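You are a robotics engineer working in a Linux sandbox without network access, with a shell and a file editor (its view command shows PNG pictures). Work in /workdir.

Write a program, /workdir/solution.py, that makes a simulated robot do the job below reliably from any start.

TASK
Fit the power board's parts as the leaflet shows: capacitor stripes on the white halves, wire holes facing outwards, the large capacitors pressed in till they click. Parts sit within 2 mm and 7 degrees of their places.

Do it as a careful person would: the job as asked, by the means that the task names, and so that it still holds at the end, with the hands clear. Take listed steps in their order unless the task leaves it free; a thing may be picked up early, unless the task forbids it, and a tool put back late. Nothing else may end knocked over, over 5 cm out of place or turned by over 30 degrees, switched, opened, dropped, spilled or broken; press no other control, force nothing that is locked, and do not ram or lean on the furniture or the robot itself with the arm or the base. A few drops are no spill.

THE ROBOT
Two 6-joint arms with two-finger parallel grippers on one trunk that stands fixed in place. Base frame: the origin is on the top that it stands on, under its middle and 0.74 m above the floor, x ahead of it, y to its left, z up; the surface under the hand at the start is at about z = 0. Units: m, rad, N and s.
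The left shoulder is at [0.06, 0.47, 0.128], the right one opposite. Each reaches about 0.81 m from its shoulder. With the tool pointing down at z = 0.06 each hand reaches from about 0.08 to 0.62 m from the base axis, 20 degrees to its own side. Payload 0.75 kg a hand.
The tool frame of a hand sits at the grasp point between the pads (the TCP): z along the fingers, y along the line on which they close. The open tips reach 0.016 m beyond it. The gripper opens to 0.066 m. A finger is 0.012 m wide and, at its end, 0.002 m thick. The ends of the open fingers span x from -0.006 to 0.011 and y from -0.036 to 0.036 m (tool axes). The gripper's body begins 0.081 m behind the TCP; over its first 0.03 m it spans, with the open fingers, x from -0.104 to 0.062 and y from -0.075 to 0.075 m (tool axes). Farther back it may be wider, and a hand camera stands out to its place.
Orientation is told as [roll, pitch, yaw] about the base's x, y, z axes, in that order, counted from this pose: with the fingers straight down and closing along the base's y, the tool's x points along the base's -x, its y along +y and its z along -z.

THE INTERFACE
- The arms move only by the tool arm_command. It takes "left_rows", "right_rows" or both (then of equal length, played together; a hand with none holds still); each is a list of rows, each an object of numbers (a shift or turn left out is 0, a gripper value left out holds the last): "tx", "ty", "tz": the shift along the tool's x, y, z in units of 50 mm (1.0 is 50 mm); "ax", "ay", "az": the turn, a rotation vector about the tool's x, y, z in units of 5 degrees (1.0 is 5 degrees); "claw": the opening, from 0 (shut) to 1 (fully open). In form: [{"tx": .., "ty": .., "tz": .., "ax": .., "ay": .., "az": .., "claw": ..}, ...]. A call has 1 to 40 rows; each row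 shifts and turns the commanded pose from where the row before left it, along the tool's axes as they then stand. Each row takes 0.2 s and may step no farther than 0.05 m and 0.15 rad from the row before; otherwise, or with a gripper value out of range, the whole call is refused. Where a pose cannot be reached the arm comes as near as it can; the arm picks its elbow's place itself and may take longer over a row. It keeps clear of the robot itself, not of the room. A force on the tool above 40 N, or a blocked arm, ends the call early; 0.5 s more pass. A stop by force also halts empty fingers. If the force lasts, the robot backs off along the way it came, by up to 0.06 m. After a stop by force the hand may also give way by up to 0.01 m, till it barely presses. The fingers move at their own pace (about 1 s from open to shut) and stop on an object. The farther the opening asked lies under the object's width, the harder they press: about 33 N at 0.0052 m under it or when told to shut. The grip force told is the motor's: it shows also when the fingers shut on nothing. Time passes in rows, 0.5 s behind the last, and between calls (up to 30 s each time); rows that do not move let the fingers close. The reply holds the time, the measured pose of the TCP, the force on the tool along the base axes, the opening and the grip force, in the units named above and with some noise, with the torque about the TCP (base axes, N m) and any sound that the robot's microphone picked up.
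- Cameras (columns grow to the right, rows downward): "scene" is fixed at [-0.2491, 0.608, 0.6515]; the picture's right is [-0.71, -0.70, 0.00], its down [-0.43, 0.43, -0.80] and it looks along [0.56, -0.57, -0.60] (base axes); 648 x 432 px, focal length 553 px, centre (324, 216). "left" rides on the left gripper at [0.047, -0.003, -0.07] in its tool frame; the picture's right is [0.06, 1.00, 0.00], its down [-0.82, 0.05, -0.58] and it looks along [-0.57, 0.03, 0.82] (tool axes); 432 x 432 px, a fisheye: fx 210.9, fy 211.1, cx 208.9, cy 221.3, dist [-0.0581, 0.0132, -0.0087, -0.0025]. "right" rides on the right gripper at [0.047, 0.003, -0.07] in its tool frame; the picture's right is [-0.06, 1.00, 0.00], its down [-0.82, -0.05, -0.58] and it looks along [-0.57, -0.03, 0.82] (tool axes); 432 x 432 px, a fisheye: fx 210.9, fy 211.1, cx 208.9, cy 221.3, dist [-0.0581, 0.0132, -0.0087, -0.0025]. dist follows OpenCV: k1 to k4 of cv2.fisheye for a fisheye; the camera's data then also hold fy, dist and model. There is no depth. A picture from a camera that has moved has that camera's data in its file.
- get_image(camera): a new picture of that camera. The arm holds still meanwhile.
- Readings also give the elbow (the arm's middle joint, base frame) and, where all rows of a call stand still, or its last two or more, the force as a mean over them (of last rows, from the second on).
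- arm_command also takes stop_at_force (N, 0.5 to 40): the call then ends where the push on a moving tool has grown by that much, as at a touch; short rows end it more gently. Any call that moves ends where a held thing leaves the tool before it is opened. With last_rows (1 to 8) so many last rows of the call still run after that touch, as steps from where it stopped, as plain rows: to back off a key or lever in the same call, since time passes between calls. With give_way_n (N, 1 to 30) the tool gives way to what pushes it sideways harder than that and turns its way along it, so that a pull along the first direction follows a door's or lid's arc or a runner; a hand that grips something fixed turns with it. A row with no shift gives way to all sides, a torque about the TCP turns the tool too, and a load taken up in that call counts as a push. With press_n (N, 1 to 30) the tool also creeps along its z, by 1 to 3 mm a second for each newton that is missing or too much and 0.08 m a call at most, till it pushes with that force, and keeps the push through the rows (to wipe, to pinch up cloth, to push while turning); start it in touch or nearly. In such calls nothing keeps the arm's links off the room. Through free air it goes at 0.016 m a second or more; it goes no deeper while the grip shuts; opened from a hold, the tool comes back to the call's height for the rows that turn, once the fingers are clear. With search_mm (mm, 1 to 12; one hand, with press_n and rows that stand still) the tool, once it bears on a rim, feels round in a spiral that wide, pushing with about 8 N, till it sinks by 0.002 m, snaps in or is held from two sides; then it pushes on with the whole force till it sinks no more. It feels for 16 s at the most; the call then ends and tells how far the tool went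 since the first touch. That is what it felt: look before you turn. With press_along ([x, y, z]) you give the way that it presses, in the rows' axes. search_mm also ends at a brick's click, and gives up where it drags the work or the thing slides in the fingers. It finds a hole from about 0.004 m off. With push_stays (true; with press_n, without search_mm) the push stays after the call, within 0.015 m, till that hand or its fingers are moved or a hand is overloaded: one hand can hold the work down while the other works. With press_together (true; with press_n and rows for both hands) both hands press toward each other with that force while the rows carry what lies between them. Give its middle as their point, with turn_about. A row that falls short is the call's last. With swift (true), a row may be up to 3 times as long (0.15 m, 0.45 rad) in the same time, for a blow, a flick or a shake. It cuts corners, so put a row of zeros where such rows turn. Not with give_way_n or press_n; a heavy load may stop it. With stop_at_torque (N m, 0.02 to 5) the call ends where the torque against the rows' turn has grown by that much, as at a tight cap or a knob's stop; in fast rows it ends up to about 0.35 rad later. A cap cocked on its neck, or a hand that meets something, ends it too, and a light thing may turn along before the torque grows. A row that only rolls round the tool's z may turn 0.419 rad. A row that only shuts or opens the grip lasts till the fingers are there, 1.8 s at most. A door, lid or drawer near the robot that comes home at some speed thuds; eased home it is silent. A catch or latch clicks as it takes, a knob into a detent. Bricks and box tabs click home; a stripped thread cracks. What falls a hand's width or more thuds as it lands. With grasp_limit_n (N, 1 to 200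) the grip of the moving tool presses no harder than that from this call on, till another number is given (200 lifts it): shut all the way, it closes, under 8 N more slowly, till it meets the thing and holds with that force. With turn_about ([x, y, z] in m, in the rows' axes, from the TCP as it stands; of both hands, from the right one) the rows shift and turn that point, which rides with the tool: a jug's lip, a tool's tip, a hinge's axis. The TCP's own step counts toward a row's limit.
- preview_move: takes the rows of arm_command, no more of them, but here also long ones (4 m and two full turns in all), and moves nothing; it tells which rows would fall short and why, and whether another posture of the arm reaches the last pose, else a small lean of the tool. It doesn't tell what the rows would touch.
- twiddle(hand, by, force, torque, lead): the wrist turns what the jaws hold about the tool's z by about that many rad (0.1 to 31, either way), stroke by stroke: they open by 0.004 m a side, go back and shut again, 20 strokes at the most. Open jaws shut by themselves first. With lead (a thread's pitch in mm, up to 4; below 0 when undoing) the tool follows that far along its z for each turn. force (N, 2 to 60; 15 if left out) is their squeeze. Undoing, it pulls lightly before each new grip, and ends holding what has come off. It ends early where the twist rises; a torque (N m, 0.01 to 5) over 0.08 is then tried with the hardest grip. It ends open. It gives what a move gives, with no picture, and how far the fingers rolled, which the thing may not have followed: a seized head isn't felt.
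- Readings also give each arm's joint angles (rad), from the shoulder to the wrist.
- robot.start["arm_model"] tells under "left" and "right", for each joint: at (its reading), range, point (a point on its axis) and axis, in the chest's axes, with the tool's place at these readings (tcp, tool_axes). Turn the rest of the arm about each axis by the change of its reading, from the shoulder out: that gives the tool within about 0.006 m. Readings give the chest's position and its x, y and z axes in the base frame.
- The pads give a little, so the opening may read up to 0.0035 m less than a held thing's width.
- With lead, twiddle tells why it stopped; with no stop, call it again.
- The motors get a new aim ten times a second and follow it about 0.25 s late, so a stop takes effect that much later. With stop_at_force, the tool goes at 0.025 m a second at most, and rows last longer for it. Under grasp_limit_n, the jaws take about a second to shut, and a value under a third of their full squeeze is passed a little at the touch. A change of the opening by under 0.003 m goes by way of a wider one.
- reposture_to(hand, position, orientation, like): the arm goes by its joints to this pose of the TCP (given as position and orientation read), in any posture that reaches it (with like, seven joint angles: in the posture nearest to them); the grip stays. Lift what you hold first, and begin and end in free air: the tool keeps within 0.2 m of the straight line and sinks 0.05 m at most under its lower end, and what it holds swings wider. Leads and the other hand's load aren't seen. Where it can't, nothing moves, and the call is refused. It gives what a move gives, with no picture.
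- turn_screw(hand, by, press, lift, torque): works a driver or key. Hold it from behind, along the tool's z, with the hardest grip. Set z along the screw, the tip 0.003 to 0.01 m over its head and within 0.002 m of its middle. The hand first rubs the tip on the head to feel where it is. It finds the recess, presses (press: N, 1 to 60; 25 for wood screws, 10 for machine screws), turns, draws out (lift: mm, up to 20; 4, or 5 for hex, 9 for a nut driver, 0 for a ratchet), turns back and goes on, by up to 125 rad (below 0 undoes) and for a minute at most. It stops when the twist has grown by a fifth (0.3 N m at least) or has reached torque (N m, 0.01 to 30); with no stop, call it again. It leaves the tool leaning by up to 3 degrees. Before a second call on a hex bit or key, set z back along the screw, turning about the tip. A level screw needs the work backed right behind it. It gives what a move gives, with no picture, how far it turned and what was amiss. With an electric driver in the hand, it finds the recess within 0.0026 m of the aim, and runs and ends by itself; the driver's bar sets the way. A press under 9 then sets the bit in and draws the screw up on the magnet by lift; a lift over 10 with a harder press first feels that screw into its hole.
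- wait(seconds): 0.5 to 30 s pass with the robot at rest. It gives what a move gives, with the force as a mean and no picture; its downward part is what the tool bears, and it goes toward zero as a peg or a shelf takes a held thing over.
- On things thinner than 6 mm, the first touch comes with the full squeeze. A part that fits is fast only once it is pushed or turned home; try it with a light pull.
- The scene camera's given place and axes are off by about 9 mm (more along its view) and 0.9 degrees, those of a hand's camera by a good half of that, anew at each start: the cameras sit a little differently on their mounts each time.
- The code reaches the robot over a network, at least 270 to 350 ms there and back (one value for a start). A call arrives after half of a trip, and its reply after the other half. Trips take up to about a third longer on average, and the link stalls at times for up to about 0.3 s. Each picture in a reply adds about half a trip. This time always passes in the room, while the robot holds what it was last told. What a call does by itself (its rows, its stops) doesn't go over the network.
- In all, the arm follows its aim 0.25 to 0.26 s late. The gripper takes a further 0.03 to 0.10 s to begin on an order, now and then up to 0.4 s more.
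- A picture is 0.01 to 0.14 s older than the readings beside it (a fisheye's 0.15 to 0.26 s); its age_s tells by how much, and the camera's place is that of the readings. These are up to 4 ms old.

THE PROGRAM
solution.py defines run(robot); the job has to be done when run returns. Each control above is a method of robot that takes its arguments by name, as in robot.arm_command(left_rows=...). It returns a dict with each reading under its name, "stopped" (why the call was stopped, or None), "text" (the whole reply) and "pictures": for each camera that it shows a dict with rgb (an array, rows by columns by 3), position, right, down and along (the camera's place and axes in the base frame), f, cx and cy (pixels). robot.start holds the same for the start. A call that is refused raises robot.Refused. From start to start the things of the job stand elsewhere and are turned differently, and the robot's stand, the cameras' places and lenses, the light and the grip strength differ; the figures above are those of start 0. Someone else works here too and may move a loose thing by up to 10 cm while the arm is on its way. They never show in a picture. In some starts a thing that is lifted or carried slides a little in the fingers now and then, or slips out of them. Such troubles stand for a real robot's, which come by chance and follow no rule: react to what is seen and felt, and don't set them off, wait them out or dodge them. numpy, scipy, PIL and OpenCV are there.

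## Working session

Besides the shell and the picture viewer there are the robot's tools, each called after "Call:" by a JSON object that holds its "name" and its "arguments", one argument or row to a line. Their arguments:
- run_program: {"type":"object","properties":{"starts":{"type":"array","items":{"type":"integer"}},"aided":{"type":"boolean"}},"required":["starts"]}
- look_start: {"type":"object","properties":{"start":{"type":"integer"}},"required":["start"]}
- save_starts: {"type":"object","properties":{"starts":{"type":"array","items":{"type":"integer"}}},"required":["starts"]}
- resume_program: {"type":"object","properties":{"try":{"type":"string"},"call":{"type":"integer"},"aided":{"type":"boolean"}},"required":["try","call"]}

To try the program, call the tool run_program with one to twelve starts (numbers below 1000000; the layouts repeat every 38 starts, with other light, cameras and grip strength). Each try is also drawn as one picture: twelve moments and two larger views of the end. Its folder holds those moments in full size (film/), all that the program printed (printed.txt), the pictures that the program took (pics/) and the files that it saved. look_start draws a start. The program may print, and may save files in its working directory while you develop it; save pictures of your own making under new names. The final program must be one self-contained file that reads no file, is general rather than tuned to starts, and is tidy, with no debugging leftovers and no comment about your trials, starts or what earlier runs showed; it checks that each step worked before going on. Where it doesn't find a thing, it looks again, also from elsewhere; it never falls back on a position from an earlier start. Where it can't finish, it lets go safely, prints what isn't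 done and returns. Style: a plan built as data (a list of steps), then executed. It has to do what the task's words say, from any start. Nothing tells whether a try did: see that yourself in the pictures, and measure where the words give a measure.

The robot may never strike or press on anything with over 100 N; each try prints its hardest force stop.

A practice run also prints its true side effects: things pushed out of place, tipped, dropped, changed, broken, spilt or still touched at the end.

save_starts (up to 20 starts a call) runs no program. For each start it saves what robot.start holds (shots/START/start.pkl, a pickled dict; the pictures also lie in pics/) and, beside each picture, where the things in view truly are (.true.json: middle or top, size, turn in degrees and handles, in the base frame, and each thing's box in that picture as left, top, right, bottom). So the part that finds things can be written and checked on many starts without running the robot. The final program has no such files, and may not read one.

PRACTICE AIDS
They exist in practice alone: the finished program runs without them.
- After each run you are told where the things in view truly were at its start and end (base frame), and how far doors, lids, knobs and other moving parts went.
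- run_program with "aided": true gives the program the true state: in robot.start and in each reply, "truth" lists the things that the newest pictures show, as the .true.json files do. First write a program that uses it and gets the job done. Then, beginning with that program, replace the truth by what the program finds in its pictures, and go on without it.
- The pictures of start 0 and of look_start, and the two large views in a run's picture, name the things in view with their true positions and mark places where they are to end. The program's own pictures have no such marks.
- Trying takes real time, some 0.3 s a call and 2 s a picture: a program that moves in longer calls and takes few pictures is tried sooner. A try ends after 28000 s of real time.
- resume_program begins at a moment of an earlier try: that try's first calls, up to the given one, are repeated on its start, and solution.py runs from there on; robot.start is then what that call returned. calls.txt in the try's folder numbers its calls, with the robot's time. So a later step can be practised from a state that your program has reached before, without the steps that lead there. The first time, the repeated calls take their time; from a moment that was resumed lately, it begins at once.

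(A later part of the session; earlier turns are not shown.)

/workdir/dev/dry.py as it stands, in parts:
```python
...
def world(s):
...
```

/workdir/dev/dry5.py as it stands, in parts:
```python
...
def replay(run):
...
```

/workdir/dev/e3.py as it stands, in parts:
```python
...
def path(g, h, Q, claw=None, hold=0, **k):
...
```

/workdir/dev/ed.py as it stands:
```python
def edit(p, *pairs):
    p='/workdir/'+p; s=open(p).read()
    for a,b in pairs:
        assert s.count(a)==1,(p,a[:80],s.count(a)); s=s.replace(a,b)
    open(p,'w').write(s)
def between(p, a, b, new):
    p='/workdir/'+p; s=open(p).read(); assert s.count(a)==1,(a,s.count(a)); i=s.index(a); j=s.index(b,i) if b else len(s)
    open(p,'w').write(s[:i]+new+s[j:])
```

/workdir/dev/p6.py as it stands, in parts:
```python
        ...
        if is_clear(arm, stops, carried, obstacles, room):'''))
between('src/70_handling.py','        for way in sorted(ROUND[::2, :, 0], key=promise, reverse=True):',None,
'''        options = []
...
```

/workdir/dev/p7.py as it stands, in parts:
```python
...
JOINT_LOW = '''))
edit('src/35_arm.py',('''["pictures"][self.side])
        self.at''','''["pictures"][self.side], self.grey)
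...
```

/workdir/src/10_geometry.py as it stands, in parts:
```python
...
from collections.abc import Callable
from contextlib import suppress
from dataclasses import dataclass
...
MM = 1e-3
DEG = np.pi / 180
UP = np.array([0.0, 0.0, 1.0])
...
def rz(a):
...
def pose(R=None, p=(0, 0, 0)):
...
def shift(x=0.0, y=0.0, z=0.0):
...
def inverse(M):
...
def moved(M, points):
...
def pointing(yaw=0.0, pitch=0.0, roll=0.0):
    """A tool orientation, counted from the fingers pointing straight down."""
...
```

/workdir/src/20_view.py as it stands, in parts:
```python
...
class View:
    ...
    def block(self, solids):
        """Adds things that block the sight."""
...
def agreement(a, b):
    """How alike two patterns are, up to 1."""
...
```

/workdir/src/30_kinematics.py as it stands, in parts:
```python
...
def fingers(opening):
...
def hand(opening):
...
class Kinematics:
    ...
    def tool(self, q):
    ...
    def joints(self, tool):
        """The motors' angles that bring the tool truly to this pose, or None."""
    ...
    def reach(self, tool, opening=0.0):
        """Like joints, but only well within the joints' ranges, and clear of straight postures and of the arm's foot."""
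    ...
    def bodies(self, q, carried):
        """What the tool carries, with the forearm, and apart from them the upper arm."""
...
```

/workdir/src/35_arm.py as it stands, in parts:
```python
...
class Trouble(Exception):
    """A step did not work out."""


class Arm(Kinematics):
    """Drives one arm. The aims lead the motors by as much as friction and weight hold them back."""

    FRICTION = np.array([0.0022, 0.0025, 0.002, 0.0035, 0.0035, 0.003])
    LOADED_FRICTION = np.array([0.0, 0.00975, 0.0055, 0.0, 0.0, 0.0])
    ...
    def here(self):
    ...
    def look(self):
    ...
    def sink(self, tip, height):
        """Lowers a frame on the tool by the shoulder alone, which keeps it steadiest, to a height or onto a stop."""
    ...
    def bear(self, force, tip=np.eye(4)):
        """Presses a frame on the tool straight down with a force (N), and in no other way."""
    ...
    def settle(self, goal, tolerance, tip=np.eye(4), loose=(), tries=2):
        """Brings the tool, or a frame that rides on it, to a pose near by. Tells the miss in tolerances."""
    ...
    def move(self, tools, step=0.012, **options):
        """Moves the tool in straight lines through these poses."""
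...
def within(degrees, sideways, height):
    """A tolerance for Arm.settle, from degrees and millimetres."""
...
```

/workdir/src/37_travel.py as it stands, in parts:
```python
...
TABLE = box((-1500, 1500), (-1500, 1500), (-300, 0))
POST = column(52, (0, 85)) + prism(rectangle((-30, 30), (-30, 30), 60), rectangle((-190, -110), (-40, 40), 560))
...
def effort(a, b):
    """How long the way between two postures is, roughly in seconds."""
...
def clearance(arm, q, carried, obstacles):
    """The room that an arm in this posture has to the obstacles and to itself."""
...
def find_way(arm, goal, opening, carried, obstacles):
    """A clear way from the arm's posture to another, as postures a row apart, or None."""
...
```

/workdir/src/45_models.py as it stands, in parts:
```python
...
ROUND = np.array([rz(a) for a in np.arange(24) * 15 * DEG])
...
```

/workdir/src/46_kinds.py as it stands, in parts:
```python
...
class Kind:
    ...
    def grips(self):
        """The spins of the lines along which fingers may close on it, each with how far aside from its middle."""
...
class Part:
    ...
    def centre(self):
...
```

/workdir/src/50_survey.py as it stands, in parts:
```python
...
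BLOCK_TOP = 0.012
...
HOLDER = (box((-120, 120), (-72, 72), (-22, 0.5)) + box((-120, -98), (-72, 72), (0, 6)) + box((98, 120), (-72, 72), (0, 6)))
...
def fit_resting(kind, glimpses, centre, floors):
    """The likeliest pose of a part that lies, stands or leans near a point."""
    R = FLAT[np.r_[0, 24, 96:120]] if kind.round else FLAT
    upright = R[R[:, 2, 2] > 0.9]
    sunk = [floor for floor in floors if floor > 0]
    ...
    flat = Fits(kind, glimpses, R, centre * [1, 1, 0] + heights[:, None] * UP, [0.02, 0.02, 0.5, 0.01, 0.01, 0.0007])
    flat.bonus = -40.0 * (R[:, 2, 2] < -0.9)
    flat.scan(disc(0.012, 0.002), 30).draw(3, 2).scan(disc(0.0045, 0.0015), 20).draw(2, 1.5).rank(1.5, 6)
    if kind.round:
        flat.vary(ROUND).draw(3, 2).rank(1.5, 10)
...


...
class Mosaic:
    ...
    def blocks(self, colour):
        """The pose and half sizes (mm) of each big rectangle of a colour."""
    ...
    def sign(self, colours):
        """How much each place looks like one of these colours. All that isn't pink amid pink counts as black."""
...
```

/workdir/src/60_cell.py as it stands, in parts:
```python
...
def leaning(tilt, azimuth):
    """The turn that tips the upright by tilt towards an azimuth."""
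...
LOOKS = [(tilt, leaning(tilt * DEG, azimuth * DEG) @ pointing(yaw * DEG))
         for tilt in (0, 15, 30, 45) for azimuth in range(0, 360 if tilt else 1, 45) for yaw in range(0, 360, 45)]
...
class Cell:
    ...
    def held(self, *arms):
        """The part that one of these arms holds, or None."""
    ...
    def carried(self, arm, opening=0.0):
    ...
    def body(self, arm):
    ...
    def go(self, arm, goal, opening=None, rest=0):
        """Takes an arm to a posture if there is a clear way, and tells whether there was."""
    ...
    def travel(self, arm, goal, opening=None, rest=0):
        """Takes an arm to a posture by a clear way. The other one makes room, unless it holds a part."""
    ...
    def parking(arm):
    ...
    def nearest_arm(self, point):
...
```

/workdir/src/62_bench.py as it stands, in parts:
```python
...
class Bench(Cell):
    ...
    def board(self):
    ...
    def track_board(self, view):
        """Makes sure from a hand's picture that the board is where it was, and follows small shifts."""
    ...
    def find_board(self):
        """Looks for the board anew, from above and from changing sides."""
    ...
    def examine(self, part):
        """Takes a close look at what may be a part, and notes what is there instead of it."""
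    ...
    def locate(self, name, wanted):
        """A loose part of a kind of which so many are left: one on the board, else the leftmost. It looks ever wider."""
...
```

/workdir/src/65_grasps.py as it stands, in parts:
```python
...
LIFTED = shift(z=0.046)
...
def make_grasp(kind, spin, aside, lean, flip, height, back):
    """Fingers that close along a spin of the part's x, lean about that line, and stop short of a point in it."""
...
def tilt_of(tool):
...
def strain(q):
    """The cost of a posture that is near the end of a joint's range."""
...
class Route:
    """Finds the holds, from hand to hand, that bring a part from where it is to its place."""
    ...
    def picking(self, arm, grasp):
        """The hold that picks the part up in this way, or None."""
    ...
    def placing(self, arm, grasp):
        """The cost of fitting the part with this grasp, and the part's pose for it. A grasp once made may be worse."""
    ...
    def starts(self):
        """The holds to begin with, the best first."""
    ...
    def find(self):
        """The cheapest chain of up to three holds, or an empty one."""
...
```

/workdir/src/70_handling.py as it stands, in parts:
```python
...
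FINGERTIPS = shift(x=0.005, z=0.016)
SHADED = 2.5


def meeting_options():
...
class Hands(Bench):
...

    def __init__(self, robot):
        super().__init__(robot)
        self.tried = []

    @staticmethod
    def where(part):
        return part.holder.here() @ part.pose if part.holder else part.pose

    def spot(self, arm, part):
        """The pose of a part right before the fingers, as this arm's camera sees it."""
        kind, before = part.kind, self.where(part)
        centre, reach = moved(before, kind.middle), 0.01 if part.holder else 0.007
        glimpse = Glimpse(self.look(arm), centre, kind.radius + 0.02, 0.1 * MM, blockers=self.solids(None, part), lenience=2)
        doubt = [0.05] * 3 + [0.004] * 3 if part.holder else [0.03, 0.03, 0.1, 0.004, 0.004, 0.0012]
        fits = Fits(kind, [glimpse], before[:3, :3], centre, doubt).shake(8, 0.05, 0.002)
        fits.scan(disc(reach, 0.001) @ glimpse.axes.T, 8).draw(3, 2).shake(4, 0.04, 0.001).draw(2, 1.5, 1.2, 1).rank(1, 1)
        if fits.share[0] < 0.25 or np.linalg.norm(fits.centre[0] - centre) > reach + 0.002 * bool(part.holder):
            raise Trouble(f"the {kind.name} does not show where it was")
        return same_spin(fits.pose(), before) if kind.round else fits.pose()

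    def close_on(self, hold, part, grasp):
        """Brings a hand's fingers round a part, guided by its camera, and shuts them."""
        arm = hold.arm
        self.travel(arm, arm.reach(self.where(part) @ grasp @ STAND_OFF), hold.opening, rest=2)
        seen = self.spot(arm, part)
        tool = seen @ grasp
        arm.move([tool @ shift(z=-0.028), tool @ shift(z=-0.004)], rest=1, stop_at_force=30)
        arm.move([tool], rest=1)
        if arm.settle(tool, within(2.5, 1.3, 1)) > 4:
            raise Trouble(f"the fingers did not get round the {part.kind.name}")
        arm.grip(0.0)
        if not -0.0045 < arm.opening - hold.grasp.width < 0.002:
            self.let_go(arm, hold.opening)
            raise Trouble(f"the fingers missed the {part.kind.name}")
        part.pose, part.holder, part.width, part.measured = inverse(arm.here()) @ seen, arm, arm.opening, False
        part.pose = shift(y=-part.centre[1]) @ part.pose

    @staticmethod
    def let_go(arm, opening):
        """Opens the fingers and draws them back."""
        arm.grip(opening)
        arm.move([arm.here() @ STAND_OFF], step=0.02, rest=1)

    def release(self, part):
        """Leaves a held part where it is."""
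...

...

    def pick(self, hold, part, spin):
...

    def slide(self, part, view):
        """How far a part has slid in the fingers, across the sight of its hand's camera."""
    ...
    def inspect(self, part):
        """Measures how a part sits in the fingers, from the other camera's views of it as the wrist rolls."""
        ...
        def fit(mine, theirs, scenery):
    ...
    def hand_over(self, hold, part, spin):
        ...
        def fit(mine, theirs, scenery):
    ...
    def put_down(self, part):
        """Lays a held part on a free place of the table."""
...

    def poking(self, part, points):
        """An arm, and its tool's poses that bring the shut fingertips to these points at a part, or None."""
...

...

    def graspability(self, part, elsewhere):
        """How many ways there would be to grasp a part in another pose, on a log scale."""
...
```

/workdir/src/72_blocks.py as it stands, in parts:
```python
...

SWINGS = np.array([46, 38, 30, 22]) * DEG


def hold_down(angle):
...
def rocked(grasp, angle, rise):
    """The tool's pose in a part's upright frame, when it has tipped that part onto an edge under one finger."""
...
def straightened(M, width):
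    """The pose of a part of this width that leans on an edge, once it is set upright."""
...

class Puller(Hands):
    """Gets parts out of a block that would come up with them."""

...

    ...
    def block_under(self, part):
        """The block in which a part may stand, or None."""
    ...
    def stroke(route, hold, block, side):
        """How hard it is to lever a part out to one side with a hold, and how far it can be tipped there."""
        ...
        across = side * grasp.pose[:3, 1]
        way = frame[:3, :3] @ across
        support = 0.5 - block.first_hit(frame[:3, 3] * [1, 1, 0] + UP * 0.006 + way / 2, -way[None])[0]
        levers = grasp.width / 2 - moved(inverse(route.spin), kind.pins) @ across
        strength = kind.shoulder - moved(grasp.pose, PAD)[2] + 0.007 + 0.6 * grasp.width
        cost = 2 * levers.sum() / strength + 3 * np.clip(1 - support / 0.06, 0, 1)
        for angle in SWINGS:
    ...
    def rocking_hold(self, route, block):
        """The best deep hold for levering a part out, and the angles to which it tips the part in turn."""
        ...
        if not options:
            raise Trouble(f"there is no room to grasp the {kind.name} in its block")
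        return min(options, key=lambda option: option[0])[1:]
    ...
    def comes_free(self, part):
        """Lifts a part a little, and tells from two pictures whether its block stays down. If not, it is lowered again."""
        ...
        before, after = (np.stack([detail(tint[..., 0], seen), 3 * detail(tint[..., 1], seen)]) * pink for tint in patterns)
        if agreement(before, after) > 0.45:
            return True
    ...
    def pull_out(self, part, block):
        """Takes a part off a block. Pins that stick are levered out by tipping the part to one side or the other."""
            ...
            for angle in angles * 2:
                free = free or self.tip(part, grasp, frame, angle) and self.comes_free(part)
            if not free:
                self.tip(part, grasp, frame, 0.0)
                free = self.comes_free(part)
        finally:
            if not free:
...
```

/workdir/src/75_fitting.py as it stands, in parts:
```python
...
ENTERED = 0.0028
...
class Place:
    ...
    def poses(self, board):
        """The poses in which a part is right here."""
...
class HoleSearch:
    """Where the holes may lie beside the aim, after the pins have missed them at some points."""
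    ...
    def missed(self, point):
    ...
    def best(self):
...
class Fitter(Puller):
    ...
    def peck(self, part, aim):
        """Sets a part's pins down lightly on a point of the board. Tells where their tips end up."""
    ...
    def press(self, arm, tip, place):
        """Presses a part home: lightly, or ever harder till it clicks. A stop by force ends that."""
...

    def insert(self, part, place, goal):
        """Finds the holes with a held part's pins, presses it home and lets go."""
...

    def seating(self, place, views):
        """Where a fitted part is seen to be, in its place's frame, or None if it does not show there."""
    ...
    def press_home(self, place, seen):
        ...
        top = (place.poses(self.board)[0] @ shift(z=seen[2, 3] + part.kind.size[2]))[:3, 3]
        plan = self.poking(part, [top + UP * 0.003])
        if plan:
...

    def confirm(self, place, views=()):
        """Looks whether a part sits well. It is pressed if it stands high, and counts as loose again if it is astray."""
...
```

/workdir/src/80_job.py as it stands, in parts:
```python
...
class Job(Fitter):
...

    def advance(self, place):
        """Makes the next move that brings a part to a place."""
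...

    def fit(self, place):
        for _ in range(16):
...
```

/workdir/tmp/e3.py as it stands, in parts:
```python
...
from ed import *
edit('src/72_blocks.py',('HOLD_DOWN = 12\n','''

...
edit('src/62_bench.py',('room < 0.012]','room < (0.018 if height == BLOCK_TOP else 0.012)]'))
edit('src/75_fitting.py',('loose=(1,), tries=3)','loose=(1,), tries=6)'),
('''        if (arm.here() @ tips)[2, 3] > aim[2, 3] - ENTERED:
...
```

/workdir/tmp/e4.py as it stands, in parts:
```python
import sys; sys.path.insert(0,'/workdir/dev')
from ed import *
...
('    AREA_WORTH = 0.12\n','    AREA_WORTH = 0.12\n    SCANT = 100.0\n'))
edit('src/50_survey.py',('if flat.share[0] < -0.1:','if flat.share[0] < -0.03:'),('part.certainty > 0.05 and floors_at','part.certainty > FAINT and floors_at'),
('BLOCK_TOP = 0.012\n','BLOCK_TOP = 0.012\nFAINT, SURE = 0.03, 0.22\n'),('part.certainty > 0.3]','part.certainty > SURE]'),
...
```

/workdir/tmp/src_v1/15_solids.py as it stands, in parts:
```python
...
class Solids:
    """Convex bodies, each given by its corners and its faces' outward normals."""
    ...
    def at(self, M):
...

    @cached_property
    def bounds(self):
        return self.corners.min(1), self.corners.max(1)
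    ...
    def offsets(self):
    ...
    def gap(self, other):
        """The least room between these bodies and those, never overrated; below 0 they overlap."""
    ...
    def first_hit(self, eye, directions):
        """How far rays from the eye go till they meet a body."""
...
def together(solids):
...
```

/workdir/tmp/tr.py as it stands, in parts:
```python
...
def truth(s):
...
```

```bash
cd /workdir/dev; cat > /tmp/e1.py <<'EOF'
import sys; sys.path.insert(0,'/workdir/dev')
from ed import *
edit('src/10_geometry.py',("from contextlib import suppress","from contextlib import contextmanager, suppress"))
edit('src/50_survey.py',("flat.bonus = -40.0 * (R[:, 2, 2] < -0.9)","flat.bonus = -20.0 * (R[:, 2, 2] < -0.9)"))
edit('src/35_arm.py',('''    """A step did not work out."""

''','''    """A step did not work out."""


class Cramped(Trouble):
    """There is no room to get at a part."""

'''))
# poking and shove
between('src/70_handling.py','    def poking(self','    def graspability',
'''    @staticmethod
    def poking(arms, points, obstacles):
        """An arm, and its tool's poses that bring the shut fingertips to these points, or None."""
        options = []
        for arm, (tilt, R) in itertools.product(arms, LOOKS):
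            tools = [pose(R, point) @ inverse(FINGERTIPS) for point in points]
            postures = [arm.reach(M) for M in [LIFTED @ tools[0]] + tools]
            if all(q is not None for q in postures):
                cost = tilt / 15 + strain(postures[1]) + 0.1 * effort(arm.at, postures[0])
                options.append((cost, arm, tools, postures))
        for _, arm, tools, postures in sorted(options, key=lambda option: option[0]):
            if all(clearance(arm, q, hand(0.0), obstacles) > 0.002 for q in postures):
                return arm, tools
        return None

    def touch(self, arm, tool, depth):
        """Brings shut fingers to a pose above something, and lowers them by so much or till they meet it."""
        self.travel(arm, arm.reach(LIFTED @ tool), 0.0)
        arm.move([tool], rest=1)
        arm.settle(tool, within(3, 1, 1.5))
        arm.sink(FINGERTIPS, (tool @ FINGERTIPS)[2, 3] - depth)

    def shove(self, part):
        """Pushes a part that can't be grasped where it lies to where it has more room."""
        scenery, solids = self.scenery(part), part.solids()
        things, shoulder = scenery[1:] + together(arm.base for arm in self.arms), self.nearest_arm(part.centre).shoulder

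        def promise(way):
            radius = np.linalg.norm((part.centre + way * SHOVE - shoulder)[:2])
            room = min(solids.at(shift(*way * SHOVE + UP * 0.003)).gap(things), 0.02)
            return 40 * room - 12 * abs(radius - np.clip(radius, 0.2, 0.45))

        options = []
        for way in ROUND[::2, :, 0]:
            behind = ((part.centre - solids.corners) @ way).max() + 0.012
            start = (part.centre - way * behind) * [1, 1, 0] + UP * (max(part.foot, 0) + 0.005)
            if plan := self.poking(self.arms, [start, start + way * (SHOVE + 0.01)], scenery):
                repeats = sum(np.linalg.norm(start - point) < 0.012 for point in self.poked)
                merit = self.graspability(part, shift(*way * SHOVE) @ part.pose) + promise(way) - 2 * repeats
                options.append((merit, start, way, *plan))
        if not options:
            raise Cramped(f"there is no way to get at the {part.kind.name}")
        _, start, way, arm, tools = max(options, key=lambda option: option[0])
        self.poked.append(start)
        self.travel(arm, arm.reach(LIFTED @ tools[0]), 0.0)
        arm.move(tools + [shift(*-way * 0.008) @ LIFTED @ tools[1]], step=0.006, stop_at_force=25)
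        part.pose = shift(*way * SHOVE) @ part.pose

''')
edit('src/70_handling.py',("SHADED = 2.5\n","SHADED = 2.5\nSHOVE = 0.035\n"),("        self.tried = []\n","        self.tried, self.poked = [], []\n"))
between('src/75_fitting.py',"        plan = self.poking(part","    def confirm",
'''        if plan := self.poking(self.arms, [top + UP * 0.003], self.scenery(part)):
            arm, (tool,) = plan
            arm.clicked = False
            self.touch(arm, tool, 0.006 + seen[2, 3])
            self.press(arm, FINGERTIPS, place)
            arm.move([LIFTED @ tool])

''')
between('src/75_fitting.py',"    def insert(self","    def seating",
'''    def find_holes(self, part, goal):
        """Tries points round a held part's place till its pins go in. It gives up if the part has slid in the fingers."""
        arm, local, search = part.holder, inverse(self.board) @ goal, HoleSearch()
        self.travel(arm, arm.reach(LIFTED @ goal @ inverse(part.pose)), rest=2)
        for _ in range(1 + part.troubles):
            view = self.look(arm)
            self.track_board(view)
            goal = self.board @ local
            if self.slide(part, view) > 0.0011:
                return False
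            for _ in range(3):
                tips = moved(inverse(goal), self.peck(part, goal @ shift(*search.best())))
                if tips[2] < -ENTERED:
                    return True
                search.missed(tips[:2])
            arm.move([shift(z=0.014) @ goal @ inverse(part.pose)], rest=1)
        part.troubles += 1
        return False

    def insert(self, part, place, goal):
        """Presses a held part home and lets go. If its pins don't go in, it has to be measured again."""
        arm = part.holder
        arm.clicked = place.clicked = False
        if self.find_holes(part, goal):
            self.press(arm, part.pose, place)
            place.part, part.fitted = part, True
            self.release(part)
        else:
            part.measured = False
            arm.move([LIFTED @ goal @ inverse(part.pose)])

''')
# blocks
edit('src/72_blocks.py',("SWINGS = np.array([46, 38, 30, 22]) * DEG\n","SWINGS = np.array([46, 38, 30, 22]) * DEG\nSTEADY = 0.06\n"),
('''class Puller(Hands):''','''def brink(block, point, way):
    """Which side of a block lies one way from a point in it, and how far."""
    normals = block.normals[0, :4]
    distances = np.maximum(block.offsets[0, :4] - normals @ point, MM) / np.maximum(normals @ way, 1e-6)
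    return distances.argmin(), distances.min()


def rim(block, side):
    """Points above a block, in a row a little within one of its sides."""
    a, b = block.corners[0, [side, side - 1 if side else 3]] - block.normals[0, side] * 0.012 + UP * (BLOCK_TOP + 0.007)
    length = np.linalg.norm(b - a)
    return [a + (b - a) * along / length for along in np.linspace(0.015, length - 0.015, int(length / 0.02))]


class Puller(Hands):'''),
('''        way = frame[:3, :3] @ across
        support = 0.5 - block.first_hit(frame[:3, 3] * [1, 1, 0] + UP * 0.006 + way / 2, -way[None])[0]
''','''        support = brink(block, frame[:3, 3], frame[:3, :3] @ across)[1]
'''),
("3 * np.clip(1 - support / 0.06, 0, 1)","(2.5 - support / STEADY) * (support < STEADY)"),
('raise Trouble(f"there is no room to grasp','raise Cramped(f"there is no room to grasp'),
('''    @staticmethod
    def tip(''','''    def steadying(self, part, block, grasp, frame, angle):
        """The free hand's pose for holding a block down that would tip along with a part, or None."""
        arm = part.holder
        side, support = brink(block, frame[:3, 3], frame[:3, :3] @ grasp.pose[:3, 1] * np.sign(angle))
        if support > STEADY:
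            return None
        tools = [shift(z=up) @ frame @ rocked(grasp, angle * share, 0.003) for share in (0, 0.5, 1) for up in (0, 0.02)]
        postures = [arm.at] + [q for q in map(arm.joints, tools) if q is not None]
        swept = together(together(arm.bodies(q, self.carried(arm))) for q in postures).grown(0.012)
        plans = (self.poking([self.other(arm)], [point], self.scenery() + swept) for point in rim(block, (side + 2) % 4))
        return min((tool for _, (tool,) in filter(None, plans)), default=None,
                   key=lambda tool: tilt_of(tool) - 3 * np.linalg.norm(tool[:3, 3] - frame[:3, 3]))

    @contextmanager
    def pressing(self, arm, tool):
        """Has an arm press on a block for a while, if there is a pose for that."""
        if tool is None:
            yield
            return
        self.touch(arm, tool, 0.01)
        try:
            arm.bear(20, FINGERTIPS)
            yield
        finally:
            arm.bear(0)
            arm.move([LIFTED @ tool], free=False)

    @staticmethod
    def tip('''),
("if agreement(before, after) > 0.45:","if agreement(before, after) > 0.45 and arm.here()[2, 3] > tool[2, 3] + 0.01:"),
('''                free = free or self.tip(part, grasp, frame, angle) and self.comes_free(part)
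''','''                if not free:
                    with self.pressing(self.other(arm), self.steadying(part, block, grasp, frame, angle)):
                        free = self.tip(part, grasp, frame, angle) and self.comes_free(part)
'''))
edit('src/15_solids.py',('''    @cached_property
    def bounds''','''    def grown(self, margin):
        """The same bodies, larger by about a margin all round."""
        middles = self.corners.mean(1, keepdims=True)
        thinnest = (self.offsets - (self.normals * middles).sum(2)).min(1)
        return Solids(middles + (self.corners - middles) * (1 + margin / np.maximum(thinnest, 0.03))[:, None, None], self.normals)

    @cached_property
    def bounds'''))
# job
between('src/80_job.py',"    def advance(self","    def fit(self",
'''    def take(self, part, goals=()):
        """Gets a loose part into a hand, or else moves it to where that can be done."""
        if block := self.block_under(part):
            return self.pull_out(part, block)
        route = Route(self, part, goals)
        holds = goals and route.find() or route.starts()
        return self.pick(holds[0], part, route.spin) if holds else self.shove(part)

    def make_room(self, part):
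        """Looks at a part's nearest neighbour, and takes it away if it is really there."""
        gaps = {other: other.solids().gap(part.solids()) for other in self.parts if other.loose and other is not part}
        for other in sorted((other for other in gaps if gaps[other] < Solids.FAR), key=gaps.get):
            with suppress(Cramped):
                found = self.examine(other)
                return found and self.take(found)
        raise Trouble(f"there is no way to get at the {part.kind.name}")

    def advance(self, place):
        """Makes the next move that brings a part to a place."""
        part, goals = self.held(*self.arms), place.poses(self.board)
        if part and (part.kind.name != place.name or part.troubles > 3):
            return self.put_down(part)
        if self.board_in_doubt:
            return self.find_board()
        if place.part:
            return self.confirm(place)
        if not part:
            part = self.locate(place.name, sum(other.name == place.name and not other.part for other in self.places))
            try:
                return self.take(part, goals)
            except Cramped:
                return self.make_room(part)
        route = Route(self, part, goals)
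        holds = route.find()
        if not part.measured and (len(holds) < 2 or part.troubles):
            return self.inspect(part)
        if len(holds) > 1:
            return self.hand_over(holds[1], part, route.spin)
        if not holds:
            return self.put_down(part)
        return self.insert(part, place, route.placing(part.holder, holds[0].grasp)[1])

''')
EOF
python /tmp/e1.py; cat lib.py | head -30
```

```text
import glob as _g, os as _o
_o.environ.setdefault('OPENBLAS_NUM_THREADS','1')
for _f in sorted(_g.glob('/workdir/src/*.py')): exec(compile(open(_f).read(),_f,'exec'))
import sys,glob,json,pickle
sys.path.insert(0,'/workdir/tmp')
from mont import mont
from tr import truth
np.set_printoptions(precision=3,suppress=True,linewidth=200)
def save(name,im,k=1):
    if k!=1: im=cv2.resize(im,None,fx=k,fy=k,interpolation=cv2.INTER_CUBIC)
    cv2.imwrite('/workdir/tmp/'+name+'.png',np.ascontiguousarray(im[...,::-1] if im.ndim==3 else im))
def load_old(run):
    L=pickle.load(open(f'/workdir/runs/{run}/log.pkl','rb')); out=[]; last=L['start']
    K={h:Kinematics(h,L['start']) for h in SIDE}
    for e in L['log']:
        if e['kind']=='pic':
            v=View(e['rep']['pictures'][e['cam']]); v.read=last; v.tag=e.get('tag'); v.truth=e['rep'].get('truth'); out.append(v); v.name=e['cam']
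            if e['cam'] in K:
                v.arm=K[e['cam']]; v.joints=v.arm.nominal_joints(v.told@inverse(v.arm.told_mount)); v.opening=last[e['cam']+'_grip_width']
        else: last=e['rep']
    return L,K,out
def load(run):
    L=pickle.load(open(f'/workdir/runs/{run}/log.pkl','rb')); out=[]; last=L['start']
    K={h:Kinematics(h,L['start']) for h in SIDE}
    files=sorted((f for f in glob.glob(f'/workdir/runs/{run}/pics/*.png') if not f.split('/')[-1].startswith('000_')),key=lambda f:int(f.split('/')[-1].split('_')[0]))
    for h in K:
        if 'errors' in L['extra']: K[h].set_errors(L['extra']['errors'][h])
    for i,e in enumerate(L['log']):
        if e['kind']=='pic':
            p=e['rep']['pictures'][e['cam']]
```

```bash
cd /workdir/dev; cat > /tmp/e2.py <<'EOF'
import sys; sys.path.insert(0,'/workdir/dev')
from ed import *
between('src/15_solids.py','    def grown(','    @cached_property\n    def bounds','')
edit('src/70_handling.py',("def poking(arms, points, obstacles):","def poking(arms, points, obstacles, room=0.002):"),("hand(0.0), obstacles) > 0.002","hand(0.0), obstacles) > room"))
edit('src/72_blocks.py',("UP * (BLOCK_TOP + 0.007)","UP * (BLOCK_TOP + 0.014)"),
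('''        swept = together(together(arm.bodies(q, self.carried(arm))) for q in postures).grown(0.012)
        plans = (self.poking([self.other(arm)], [point], self.scenery() + swept) for point in rim(block, (side + 2) % 4))
''','''        obstacles = self.scenery() + together(together(arm.bodies(q, self.carried(arm))) for q in postures)
        plans = (self.poking([self.other(arm)], [point], obstacles, 0.009) for point in rim(block, (side + 2) % 4))
'''),("self.touch(arm, tool, 0.01)","self.touch(arm, tool, 0.017)"))
EOF
python /tmp/e2.py; cat > dry6.py <<'EOF'
from dry import *
for s in map(int,sys.argv[1:]):
    job=world(s)
    for p in list(job.parts):
        b=job.block_under(p)
        if not b: continue
        t0=time.process_time()
        route=Route(job,p)
        try: h,an=job.rocking_hold(route,b)
        except Trouble as e: print(s,p.kind.name,e); continue
        a=h.arm; rest=p.pose; tool=route.rest@h.grasp.pose; a.at=a.reach(tool); a.opening=h.grasp.width
        p.holder=a; p.pose=inverse(tool)@rest; frame=straightened(tool@inverse(h.grasp.pose),h.grasp.width); out=[]
        for ang in an:
            side,sup=brink(b,frame[:3,3],frame[:3,:3]@h.grasp.pose[:3,1]*np.sign(ang))
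            M=job.steadying(p,b,h.grasp,frame,ang); w=None
            if M is not None:
                o=job.other(a); w=find_way(o,o.reach(LIFTED@M),0.0,hand(0.066),job.scenery()+job.body(a))
            out.append('%d sup %.0f %s'%(round(ang/DEG),sup/MM,'' if sup>STEADY else 'NONE' if M is None else '%s t%.0f %s'%(((M@FINGERTIPS)[:3,3]/MM).round(),tilt_of(M)/DEG,bool(w))))
        print(s,p.kind.name,(rest[:2,3]/MM).round(),a.side,' | '.join(out),'cpu %.1f'%(time.process_time()-t0),flush=True)
        p.holder=None; p.pose=rest; a.at=job.parking(a); a.opening=0.066
EOF
python dry6.py 4 35 0 1 2 5 6 9 11 12 13 14 15 19 20 30 37 22 28 36 24 32 27 29 33 34
```

```text
0 screw terminal [423. 254.] left 46 sup 132  | -38 sup 54 NONE cpu 0.6
0 large capacitor [312. 257.] left -46 sup 102  | 46 sup 105  cpu 0.4
0 large capacitor [209. 181.] left 46 sup 180  | -46 sup 19 NONE cpu 0.5
9 large capacitor [445. 320.] left -46 sup 136  | 46 sup 41 [225. 167.  26.] t30 True cpu 0.5
15 small capacitor [418. 250.] left -46 sup 117  | 46 sup 62  cpu 0.3
20 buzzer [ 281. -104.] right -46 sup 63  | 46 sup 167  cpu 0.4
30 large capacitor [225. 257.] left -46 sup 102  | 46 sup 104  cpu 0.3
37 large capacitor [445. 249.] left -46 sup 97  | 46 sup 37 [222. 170.  26.] t30 True cpu 0.7
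32 choke [240. 211.] left -46 sup 75  | 46 sup 193  cpu 0.5
34 large capacitor [364. 265.] left -46 sup 184  | 46 sup 53 [174. 117.  26.] t15 True cpu 0.8
```

```bash
cd /workdir/dev; sed -i 's/^STEADY = 0.06/STEADY = 0.05/' ../src/72_blocks.py; sed -i 's/^from dry import \*/from dry5 import */; s/^for s in map(int,sys.argv\[1:\]):/for s in sys.argv[1:]:/; s/    job=world(s)/    job=replay(s)\n    for p in job.parts:\n        if p.kind.name=="heat sink" and s=="025_start4" and p.centre[1]<-0.2: p.pose=pose(rz(6*DEG),(0.277,-0.236,0.012))\n    if s=="024_start35": job.parts=[p for p in job.parts if np.linalg.norm(p.centre[:2]-(0.405,-0.184))>0.03]+[Part(KINDS["heat sink"],pose(rz(-29*DEG),(0.405,-0.184,0.012)))]/' dry6.py; python dry6.py 025_start4 024_start35 025_start1 025_start5 024_start19 024_start27 024_start29 024_start34 024_start6; cat ../runs/024_start35/trace.txt | cut -c1-200 | head -20
```

```text
025_start4 film capacitor [245. 324.] left 46 sup 221  | -46 sup 32 NONE cpu 0.4
025_start4 large capacitor [376. 330.] left -46 sup 164  | 46 sup 86  cpu 0.4
025_start4 heat sink [ 277. -236.] right -38 sup 22 NONE | 46 sup 41 NONE cpu 0.9
024_start35 heat sink [ 405. -184.] right -38 sup 32 [ 184. -155.   26.] t15 True | 22 sup 2 [ 181. -158.   26.] t15 True cpu 0.9
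025_start1 power relay [ 258. -180.] right 46 sup 95  | -46 sup 97  cpu 0.2
025_start5 power relay [ 316. -231.] right -38 sup 65  | 46 sup 44 NONE cpu 0.4
025_start5 small capacitor [244. 321.] left -46 sup 52  | 46 sup 65  cpu 0.5
024_start19 buzzer [ 349. -239.] right 46 sup 174  | -46 sup 14 [ 156. -270.   26.] t45 True cpu 0.7
024_start19 large capacitor [239. 266.] left -46 sup 204  | 46 sup 31 [355.  98.  26.] t15 True cpu 0.8
024_start27 transformer [147. 207.] left 46 sup 215  | -46 sup 1 [389. 123.  26.] t30 True cpu 0.4
024_start34 large capacitor [362. 267.] left -46 sup 249  | 46 sup 51  cpu 0.4
024_start34 power relay [ 125. -297.] right -38 sup 72  | 30 sup 1 NONE cpu 0.2
024_start6 film capacitor [457. 293.] left 22 sup 274  | -46 sup 5 [226. 131.  26.] t15 True cpu 0.5
024_start6 buzzer [ 346. -268.] right -46 sup 92  | 46 sup 66  cpu 0.6
024_start6 large capacitor [391. 216.] left -46 sup 134  | 46 sup 104  cpu 0.5
024_start6 small capacitor [283. 221.] left -46 sup 112  | 46 sup 113  cpu 0.5
   2  == find the board and calibrate the arms cpu 1
 116  calibrated 16 [  0.    0.  -90.6] [267.2  25.5  22. ] cpu 9
 116  == find the parts cpu 9
 179  surveyed 16 blocks 2 cpu 78
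 179  wedged
 179  == back cpu 78
 179  end cpu 78
```

```bash
cd /workdir/dev; cat > /tmp/q.py <<'EOF'
import sys; sys.path.insert(0,'/workdir/dev')
from dry5 import *
for s,n in (('025_start4',4),('024_start35',35)):
    job=replay(s)
    print([(c[:4,:2]/MM).round().tolist() for c in job.blocks.corners])
    print([(t['name'],t['centre'],t['size'],t['yaw']) for t in truth(n) if 'block' in t['name'] or 'holder' in t['name']])
    print([(p.kind.name,(p.centre/MM).round().tolist(),round(p.certainty,2)) for p in job.parts if p.centre[1]<0])
    print(job.board[:3,3])
    b=job.blocks[[i for i in range(2) if job.blocks.corners[i,0,1]<0]]
    for side in range(4):
        for pt in rim(b,side):
            L=job.arms[0]; ok=[t for t,R in LOOKS if all(L.reach(M@pose(R,pt)@inverse(FINGERTIPS)) is not None for M in (np.eye(4),LIFTED))]
            print(side,(pt/MM).round(),Counter(ok), job.poking([L],[pt],job.scenery(),0.009) is not None)
EOF
python /tmp/q.py
```

```text
[[[245.0, -262.0], [465.0, -240.0], [459.0, -177.0], [239.0, -198.0]], [[461.0, 154.0], [461.0, 361.0], [214.0, 361.0], [214.0, 154.0]], [[438.0, -434.0], [438.0, -292.0], [212.0, -292.0], [212.0, -434.0]]]
[]
[('power relay', [433.0, -137.0, 18.0], np.float64(0.5)), ('heat sink', [277.0, -236.0, 31.0], np.float64(0.42)), ('screw terminal', [425.0, -23.0, 6.0], np.float64(0.52)), ('small capacitor', [139.0, -142.0, 8.0], np.float64(0.4)), ('heat sink', [206.0, -40.0, 24.0], np.float64(0.25))]
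[ 0.279 -0.022  0.022]
0 [ 256. -246.   26.] Counter({45: 2}) False
0 [ 254. -229.   26.] Counter({45: 8}) False
0 [ 253. -212.   26.] Counter({45: 15}) True
1 [ 449. -230.   26.] Counter() False
1 [ 430. -232.   26.] Counter() False
1 [ 411. -233.   26.] Counter() False
1 [ 392. -235.   26.] Counter() False
1 [ 373. -237.   26.] Counter() False
1 [ 354. -239.   26.] Counter() False
1 [ 335. -241.   26.] Counter() False
1 [ 316. -243.   26.] Counter() False
1 [ 297. -245.   26.] Counter() False
1 [ 278. -246.   26.] Counter() False
1 [ 259. -248.   26.] Counter() False
2 [ 449. -193.   26.] Counter() False
2 [ 450. -210.   26.] Counter() False
2 [ 452. -227.   26.] Counter() False
3 [ 255. -209.   26.] Counter({45: 15}) True
3 [ 274. -207.   26.] Counter({45: 14}) True
3 [ 293. -205.   26.] Counter({45: 14}) True
3 [ 312. -203.   26.] Counter({45: 14}) True
3 [ 331. -201.   26.] Counter({45: 14}) True
3 [ 350. -199.   26.] Counter({45: 8}) True
3 [ 369. -198.   26.] Counter({45: 2}) True
3 [ 388. -196.   26.] Counter() False
3 [ 407. -194.   26.] Counter() False
3 [ 427. -192.   26.] Counter() False
3 [ 446. -190.   26.] Counter() False
[[[451.0, 199.0], [451.0, 408.0], [204.0, 408.0], [204.0, 199.0]], [[386.0, -212.0], [387.0, -148.0], [169.0, -142.0], [168.0, -206.0]], [[424.0, -386.0], [424.0, -244.0], [196.0, -244.0], [196.0, -386.0]]]
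[]
[('buzzer', [431.0, -105.0, 13.0], np.float64(0.59)), ('heat sink', [394.0, -188.0, 30.0], np.float64(0.38)), ('choke', [385.0, -36.0, 17.0], np.float64(0.4)), ('screw terminal', [154.0, -62.0, 6.0], np.float64(0.31)), ('heat sink', [540.0, -193.0, 26.0], np.float64(0.16)), ('power relay', [161.0, -168.0, 14.0], np.float64(0.13))]
[0.267 0.026 0.022]
0 [ 371. -199.   26.] Counter() False
0 [ 350. -199.   26.] Counter({45: 8}) True
0 [ 329. -198.   26.] Counter({45: 14}) True
0 [ 308. -198.   26.] Counter({45: 14}) True
0 [ 287. -197.   26.] Counter({45: 14}) True
0 [ 267. -197.   26.] Counter({45: 14}) True
0 [ 246. -196.   26.] Counter({45: 14, 30: 2}) True
0 [ 225. -196.   26.] Counter({45: 15, 30: 7}) True
0 [ 204. -195.   26.] Counter({45: 16, 30: 8}) True
0 [ 183. -195.   26.] Counter({45: 16, 30: 8}) True
1 [ 375. -162.   26.] Counter({45: 14}) True
1 [ 375. -179.   26.] Counter({45: 14}) False
1 [ 374. -196.   26.] Counter({45: 1}) False
2 [ 184. -155.   26.] Counter({45: 22, 30: 20, 15: 3}) True
2 [ 205. -155.   26.] Counter({45: 22, 30: 15}) True
2 [ 226. -156.   26.] Counter({45: 22, 30: 15}) True
2 [ 247. -156.   26.] Counter({45: 16, 30: 15}) True
2 [ 268. -157.   26.] Counter({30: 15, 45: 15}) True
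2 [ 288. -157.   26.] Counter({30: 15, 45: 14}) True
2 [ 309. -158.   26.] Counter({30: 16, 45: 14}) True
2 [ 330. -158.   26.] Counter({45: 14, 30: 8}) True
2 [ 351. -159.   26.] Counter({45: 14}) True
2 [ 372. -159.   26.] Counter({45: 14}) True
3 [ 180. -192.   26.] Counter({45: 16, 30: 10}) True
3 [ 180. -175.   26.] Counter({45: 22, 30: 15}) True
3 [ 181. -158.   26.] Counter({45: 22, 30: 19, 15: 2}) True
```

View /workdir/shots/35/pics/000_scene.png

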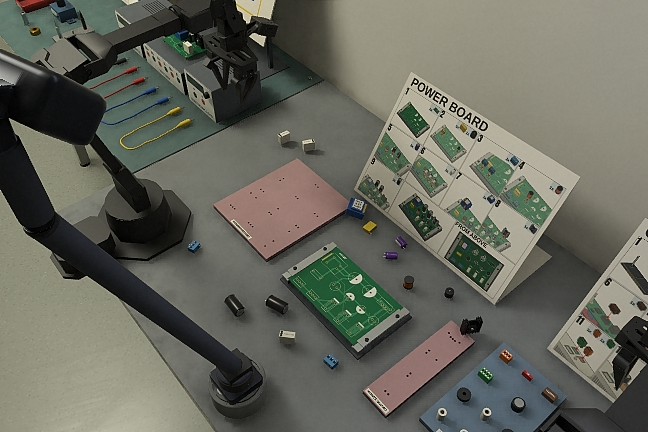

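```bash
cd /workdir/dev; cat > /tmp/q.py <<'EOF'
import sys; sys.path.insert(0,'/workdir/dev')
from dry5 import *
job=replay('025_start4')
p=[p for p in job.parts if p.kind.name=='heat sink' and p.centre[1]<-0.2][0]; p.pose=pose(rz(6*DEG),(0.277,-0.236,0.012))
b=job.block_under(p); route=Route(job,p); h,an=job.rocking_hold(route,b)
a=h.arm; rest=p.pose; tool=route.rest@h.grasp.pose; a.at=a.reach(tool); a.opening=h.grasp.width; print(tool.round(2),an)
p.holder=a; p.pose=inverse(tool)@rest; frame=straightened(tool@inverse(h.grasp.pose),h.grasp.width); grasp=h.grasp; angle=an[0]
tools = [shift(z=up) @ frame @ rocked(grasp, angle * share, 0.003) for share in (0, 0.5, 1) for up in (0, 0.02)]
postures = [a.at] + [q for q in map(a.joints, tools) if q is not None]
sw=together(together(a.bodies(q, job.carried(a))) for q in postures); L=job.arms[0]
for pt in rim(b,3):
    out={}
    for t in (30,45,55,65):
      for az in range(0,360,15):
        for yaw in range(0,360,15):
            R=leaning(t*DEG,az*DEG)@pointing(yaw*DEG); M=pose(R,pt)@inverse(FINGERTIPS); qs=[L.reach(X@M) for X in (np.eye(4),LIFTED)]
            if all(q is not None for q in qs):
                r=min(clearance(L,q,hand(0),sw) for q in qs); r2=min(clearance(L,q,hand(0),job.scenery()) for q in qs)
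                if r2>0.008: out[t]=max(out.get(t,(-99,)),(round(r/MM),az,yaw))
    print((pt/MM).round(),out)
EOF
python /tmp/q.py
```

```text
[[-0.99 -0.1   0.    0.29]
 [-0.1   0.99  0.   -0.23]
 [ 0.    0.   -1.    0.04]
 [ 0.    0.    0.    1.  ]] [np.float64(-0.6632251157578453), np.float64(0.8028514559173916)]
[ 255. -209.   26.] {45: (-2, 135, 15), 55: (1, 150, 330)}
[ 274. -207.   26.] {45: (-9, 135, 195), 55: (-16, 150, 345)}
[ 293. -205.   26.] {45: (-31, 135, 285), 55: (-29, 150, 345)}
[ 312. -203.   26.] {45: (-28, 90, 15)}
[ 331. -201.   26.] {45: (-13, 90, 15)}
[ 350. -199.   26.] {45: (-7, 90, 195)}
[ 369. -198.   26.] {45: (-10, 105, 195)}
[ 388. -196.   26.] {45: (-10, 105, 195), 55: (20, 90, 345)}
[ 407. -194.   26.] {55: (9, 105, 345)}
[ 427. -192.   26.] {55: (28, 105, 345)}
[ 446. -190.   26.] {55: (2, 120, 285)}
```

```bash
cd /workdir/dev; cat > /tmp/e3.py <<'EOF'
import sys; sys.path.insert(0,'/workdir/dev')
from ed import *
edit('src/70_handling.py',("itertools.product(arms, LOOKS)","itertools.product(arms, POKES)"),
("SHADED = 2.5\n","POKES = LOOKS + [(55, leaning(55 * DEG, azimuth * DEG) @ pointing(yaw * DEG)) for azimuth in range(0, 360, 15) for yaw in range(0, 360, 45)]\nSHADED = 2.5\n"))
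edit('src/72_blocks.py',("UP * (BLOCK_TOP + 0.014)","UP * BLOCK_TOP"),('"""Points above a block, in a row a little within one of its sides."""','"""Points on a block, in a row a little within one of its sides."""'),
('''        obstacles = self.scenery() + together(together(arm.bodies(q, self.carried(arm))) for q in postures)
''','''        swept = together(together(arm.bodies(q, self.carried(arm))) for q in postures)
        obstacles = TABLE + POST + HOLDER.at(self.board) + self.foreign + self.solids() + swept
'''),("obstacles, 0.009)","obstacles, 0.007)"),("self.touch(arm, tool, 0.017)","self.touch(arm, shift(z=0.009) @ tool, 0.01)"))
EOF
python /tmp/e3.py; python dry6.py 025_start4 024_start35 025_start5 024_start19; sed -i 's/pose(rz(-29\*DEG),(0.405,-0.184,0.012))/pose(rz(-29*DEG),(0.394,-0.188,0.012))/' dry6.py;  python dry6.py 024_start35
```

```text
025_start4 film capacitor [245. 324.] left 46 sup 221  | -46 sup 32 NONE cpu 0.8
025_start4 large capacitor [376. 330.] left -46 sup 164  | 46 sup 86  cpu 0.4
025_start4 heat sink [ 277. -236.] right -38 sup 22 NONE | 46 sup 41 NONE cpu 2.9
024_start35 heat sink [ 405. -184.] right -38 sup 32 [ 184. -155.   12.] t15 True | 22 sup 2 [ 181. -158.   12.] t30 True cpu 2.0
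025_start5 power relay [ 316. -231.] right -38 sup 65  | 46 sup 44 NONE cpu 0.8
025_start5 small capacitor [244. 321.] left -46 sup 52  | 46 sup 65  cpu 0.4
024_start19 buzzer [ 349. -239.] right 46 sup 174  | -46 sup 14 [ 154. -253.   12.] t45 True cpu 0.5
024_start19 large capacitor [239. 266.] left -46 sup 204  | 46 sup 31 [355.  98.  12.] t15 True cpu 0.8
024_start35 heat sink [ 394. -188.] right -38 sup 27 [ 184. -155.   12.] t15 True | 30 sup 2 [ 181. -158.   12.] t30 True cpu 1.4
```

```bash
cd /workdir/dev; cat > /tmp/q.py <<'EOF'
import sys; sys.path.insert(0,'/workdir/dev')
from dry5 import *
job=replay('025_start4')
p=[p for p in job.parts if p.kind.name=='heat sink' and p.centre[1]<-0.2][0]; rest=p.pose=pose(rz(6*DEG),(0.277,-0.236,0.012))
b=job.block_under(p); L,a=job.arms
fix=TABLE + POST + HOLDER.at(job.board) + job.foreign + job.solids(None,p)
cands=[]
for pt in rim(b,3):
    for t in (30,45,50,55,60):
      for az in range(0,360,15):
        for yaw in range(0,360,45):
            R=leaning(t*DEG,az*DEG)@pointing(yaw*DEG); M=pose(R,pt)@inverse(FINGERTIPS); qs=[L.reach(X@M) for X in (np.eye(4),LIFTED)]
            if all(q is not None for q in qs) and min(clearance(L,q,hand(0),fix) for q in qs)>0.006: cands.append((pt,t,az,yaw,qs))
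print(Counter((round(c[0][0]/MM),c[1]) for c in cands))
for lean in (0,15,-15,30,-30):
  for flip in (1,-1):
    p.holder=None; p.pose=rest; route=Route(job,p)
    h=route.picking(a,make_grasp(p.kind,90,0,lean,flip,0.0176,0.0)) if 0 else None
    for grip in p.kind.grips()[1:]:
        p.holder=None; p.pose=rest
        h=route.picking(a,make_grasp(p.kind,*grip,lean,flip,0.0176,0.0))
        if not h: continue
        grasp=h.grasp; (c1,angle),(c2,an2)=sorted(job.stroke(route,h,b,s) for s in (1,-1))
        frame=route.rest
        tools = [shift(z=up) @ frame @ rocked(grasp, angle * share, 0.003) for share in (0, 0.5, 1) for up in (0, 0.02)]
        sw=together(together(a.bodies(q, hand(grasp.width))) for q in map(a.joints,tools) if q is not None)
        best=max((round(min(clearance(L,q,hand(0),sw) for q in c[4])/MM),round(c[0][0]/MM),*c[1:4]) for c in cands)
        print(lean,flip,grip,'cost %.1f %.1f'%(h.cost,c1),round(angle/DEG),best)
EOF
python /tmp/q.py
```

```text
Counter({(407, 50): 1})
0 1 (90, -0.0135) cost 0.1 3.7 -38 (-2, 407, 50, 105, 270)
0 1 (90, 0.0135) cost 0.4 3.7 -38 (5, 407, 50, 105, 270)
0 -1 (90, -0.0135) cost 0.4 4.2 -46 (-29, 407, 50, 105, 270)
0 -1 (90, 0.0135) cost 0.1 4.2 -46 (-5, 407, 50, 105, 270)
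15 1 (90, -0.0135) cost 0.3 4.2 46 (-42, 407, 50, 105, 270)
15 1 (90, 0.0135) cost 0.5 4.2 46 (-30, 407, 50, 105, 270)
15 -1 (90, -0.0135) cost 0.4 4.8 -38 (-3, 407, 50, 105, 270)
15 -1 (90, 0.0135) cost 0.4 4.8 -38 (18, 407, 50, 105, 270)
-15 1 (90, -0.0135) cost 0.4 3.7 -38 (-9, 407, 50, 105, 270)
-15 1 (90, 0.0135) cost 0.4 3.7 -38 (-2, 407, 50, 105, 270)
-15 -1 (90, -0.0135) cost 0.5 4.2 -46 (-47, 407, 50, 105, 270)
-15 -1 (90, 0.0135) cost 0.3 4.2 -46 (-24, 407, 50, 105, 270)
30 1 (90, -0.0135) cost 0.5 4.8 38 (-23, 407, 50, 105, 270)
30 1 (90, 0.0135) cost 0.9 4.8 38 (-1, 407, 50, 105, 270)
30 -1 (90, -0.0135) cost 0.6 4.8 -38 (10, 407, 50, 105, 270)
30 -1 (90, 0.0135) cost 0.7 4.8 -38 (34, 407, 50, 105, 270)
-30 1 (90, -0.0135) cost 0.7 4.3 -30 (-24, 407, 50, 105, 270)
-30 1 (90, 0.0135) cost 0.6 4.3 -30 (-12, 407, 50, 105, 270)
-30 -1 (90, -0.0135) cost 0.9 4.8 -38 (-71, 407, 50, 105, 270)
-30 -1 (90, 0.0135) cost 0.5 4.8 -38 (-56, 407, 50, 105, 270)
```

```bash
cd /workdir/dev; cat > /tmp/q2.py <<'EOF'
import sys; sys.path.insert(0,'/workdir/dev')
from dry5 import *
job=replay('025_start4')
p=[p for p in job.parts if p.kind.name=='heat sink' and p.centre[1]<-0.2][0]; rest=p.pose=pose(rz(6*DEG),(0.277,-0.236,0.012))
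b=job.block_under(p); L,a=job.arms
fix=TABLE + POST + HOLDER.at(job.board) + job.foreign + job.solids(None,p)
for pt in rim(b,3)[::2]:
    for t in (30,45,55,65,75):
        R=leaning(t*DEG,105*DEG)@pointing(195*DEG); M=pose(R,pt)@inverse(FINGERTIPS); q=L.joints(M)
        if q is not None:
            front=L.bodies(q,hand(0))[0]
            print((pt/MM).round(),t,q.round(2),[round(front.gap(X)/MM) for X in (TABLE,POST,HOLDER.at(job.board),job.foreign,job.solids(None,p))])
EOF
python /tmp/q2.py
```

```text
[ 255. -209.   12.] 30 [ 1.29  1.17  0.38  0.02  1.1  -1.52] [11, 60, 18, 60, 45]
[ 255. -209.   12.] 45 [ 1.29  0.9   1.02  0.03  0.47 -1.54] [11, 60, 2, 60, 15]
[ 255. -209.   12.] 55 [ 1.29  0.86  1.21  0.1   0.15 -1.61] [4, 60, -19, 60, -5]
[ 255. -209.   12.] 65 [1.29 0.86 1.33 3.08 0.21 1.7 ] [-17, 60, -39, 60, -2]
[ 255. -209.   12.] 75 [1.29 0.9  1.39 3.12 0.48 1.66] [-36, 60, -58, 60, -30]
[ 293. -205.   12.] 45 [ 1.22  0.94  0.95  0.13  0.51 -1.68] [11, 60, 2, 60, 20]
[ 293. -205.   12.] 55 [ 1.22  0.89  1.15  0.44  0.19 -1.98] [4, 60, -19, 60, 5]
[ 293. -205.   12.] 65 [1.21 0.89 1.28 2.67 0.2  2.07] [-17, 60, -39, 60, 14]
[ 293. -205.   12.] 75 [1.21 0.93 1.34 2.95 0.46 1.8 ] [-36, 60, -59, 60, -4]
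[ 331. -201.   12.] 45 [ 1.16  0.99  0.85  0.21  0.57 -1.78] [11, 60, 2, 60, 44]
[ 331. -201.   12.] 55 [ 1.15  0.93  1.07  0.58  0.26 -2.16] [4, 60, -19, 60, 41]
[ 331. -201.   12.] 65 [1.14 0.92 1.21 2.23 0.21 2.47] [-17, 60, -39, 60, 20]
[ 331. -201.   12.] 75 [1.14 0.96 1.27 2.76 0.44 1.95] [-36, 60, -59, 60, -1]
[ 369. -198.   12.] 45 [ 1.09  1.06  0.7   0.26  0.65 -1.86] [11, 60, -1, 60, 27]
[ 369. -198.   12.] 55 [ 1.09  0.98  0.96  0.63  0.33 -2.23] [4, 60, -19, 60, 22]
[ 369. -198.   12.] 65 [1.08 0.97 1.11 1.84 0.24 2.84] [-17, 60, -39, 60, 20]
[ 369. -198.   12.] 75 [1.07 1.   1.18 2.55 0.43 2.13] [-36, 60, -56, 60, 9]
[ 407. -194.   12.] 45 [ 1.04  1.2   0.43  0.28  0.8  -1.9 ] [11, 60, -3, 60, 10]
[ 407. -194.   12.] 55 [ 1.02  1.05  0.81  0.62  0.43 -2.24] [4, 60, -19, 60, 5]
[ 407. -194.   12.] 65 [1.01 1.03 0.99 1.52 0.29 3.14] [-17, 60, -20, 60, 6]
[ 407. -194.   12.] 75 [1.01 1.05 1.07 2.32 0.41 2.35] [-36, 60, -18, 60, 3]
[ 446. -190.   12.] 55 [ 0.97  1.17  0.58  0.57  0.56 -2.2 ] [4, 60, 18, 44, -9]
[ 446. -190.   12.] 65 [ 0.96  1.11  0.81  1.25  0.36 -2.88] [-17, 60, 5, 39, -15]
[ 446. -190.   12.] 75 [0.95 1.13 0.91 2.05 0.41 2.6 ] [-36, 60, -11, 34, -21]
```

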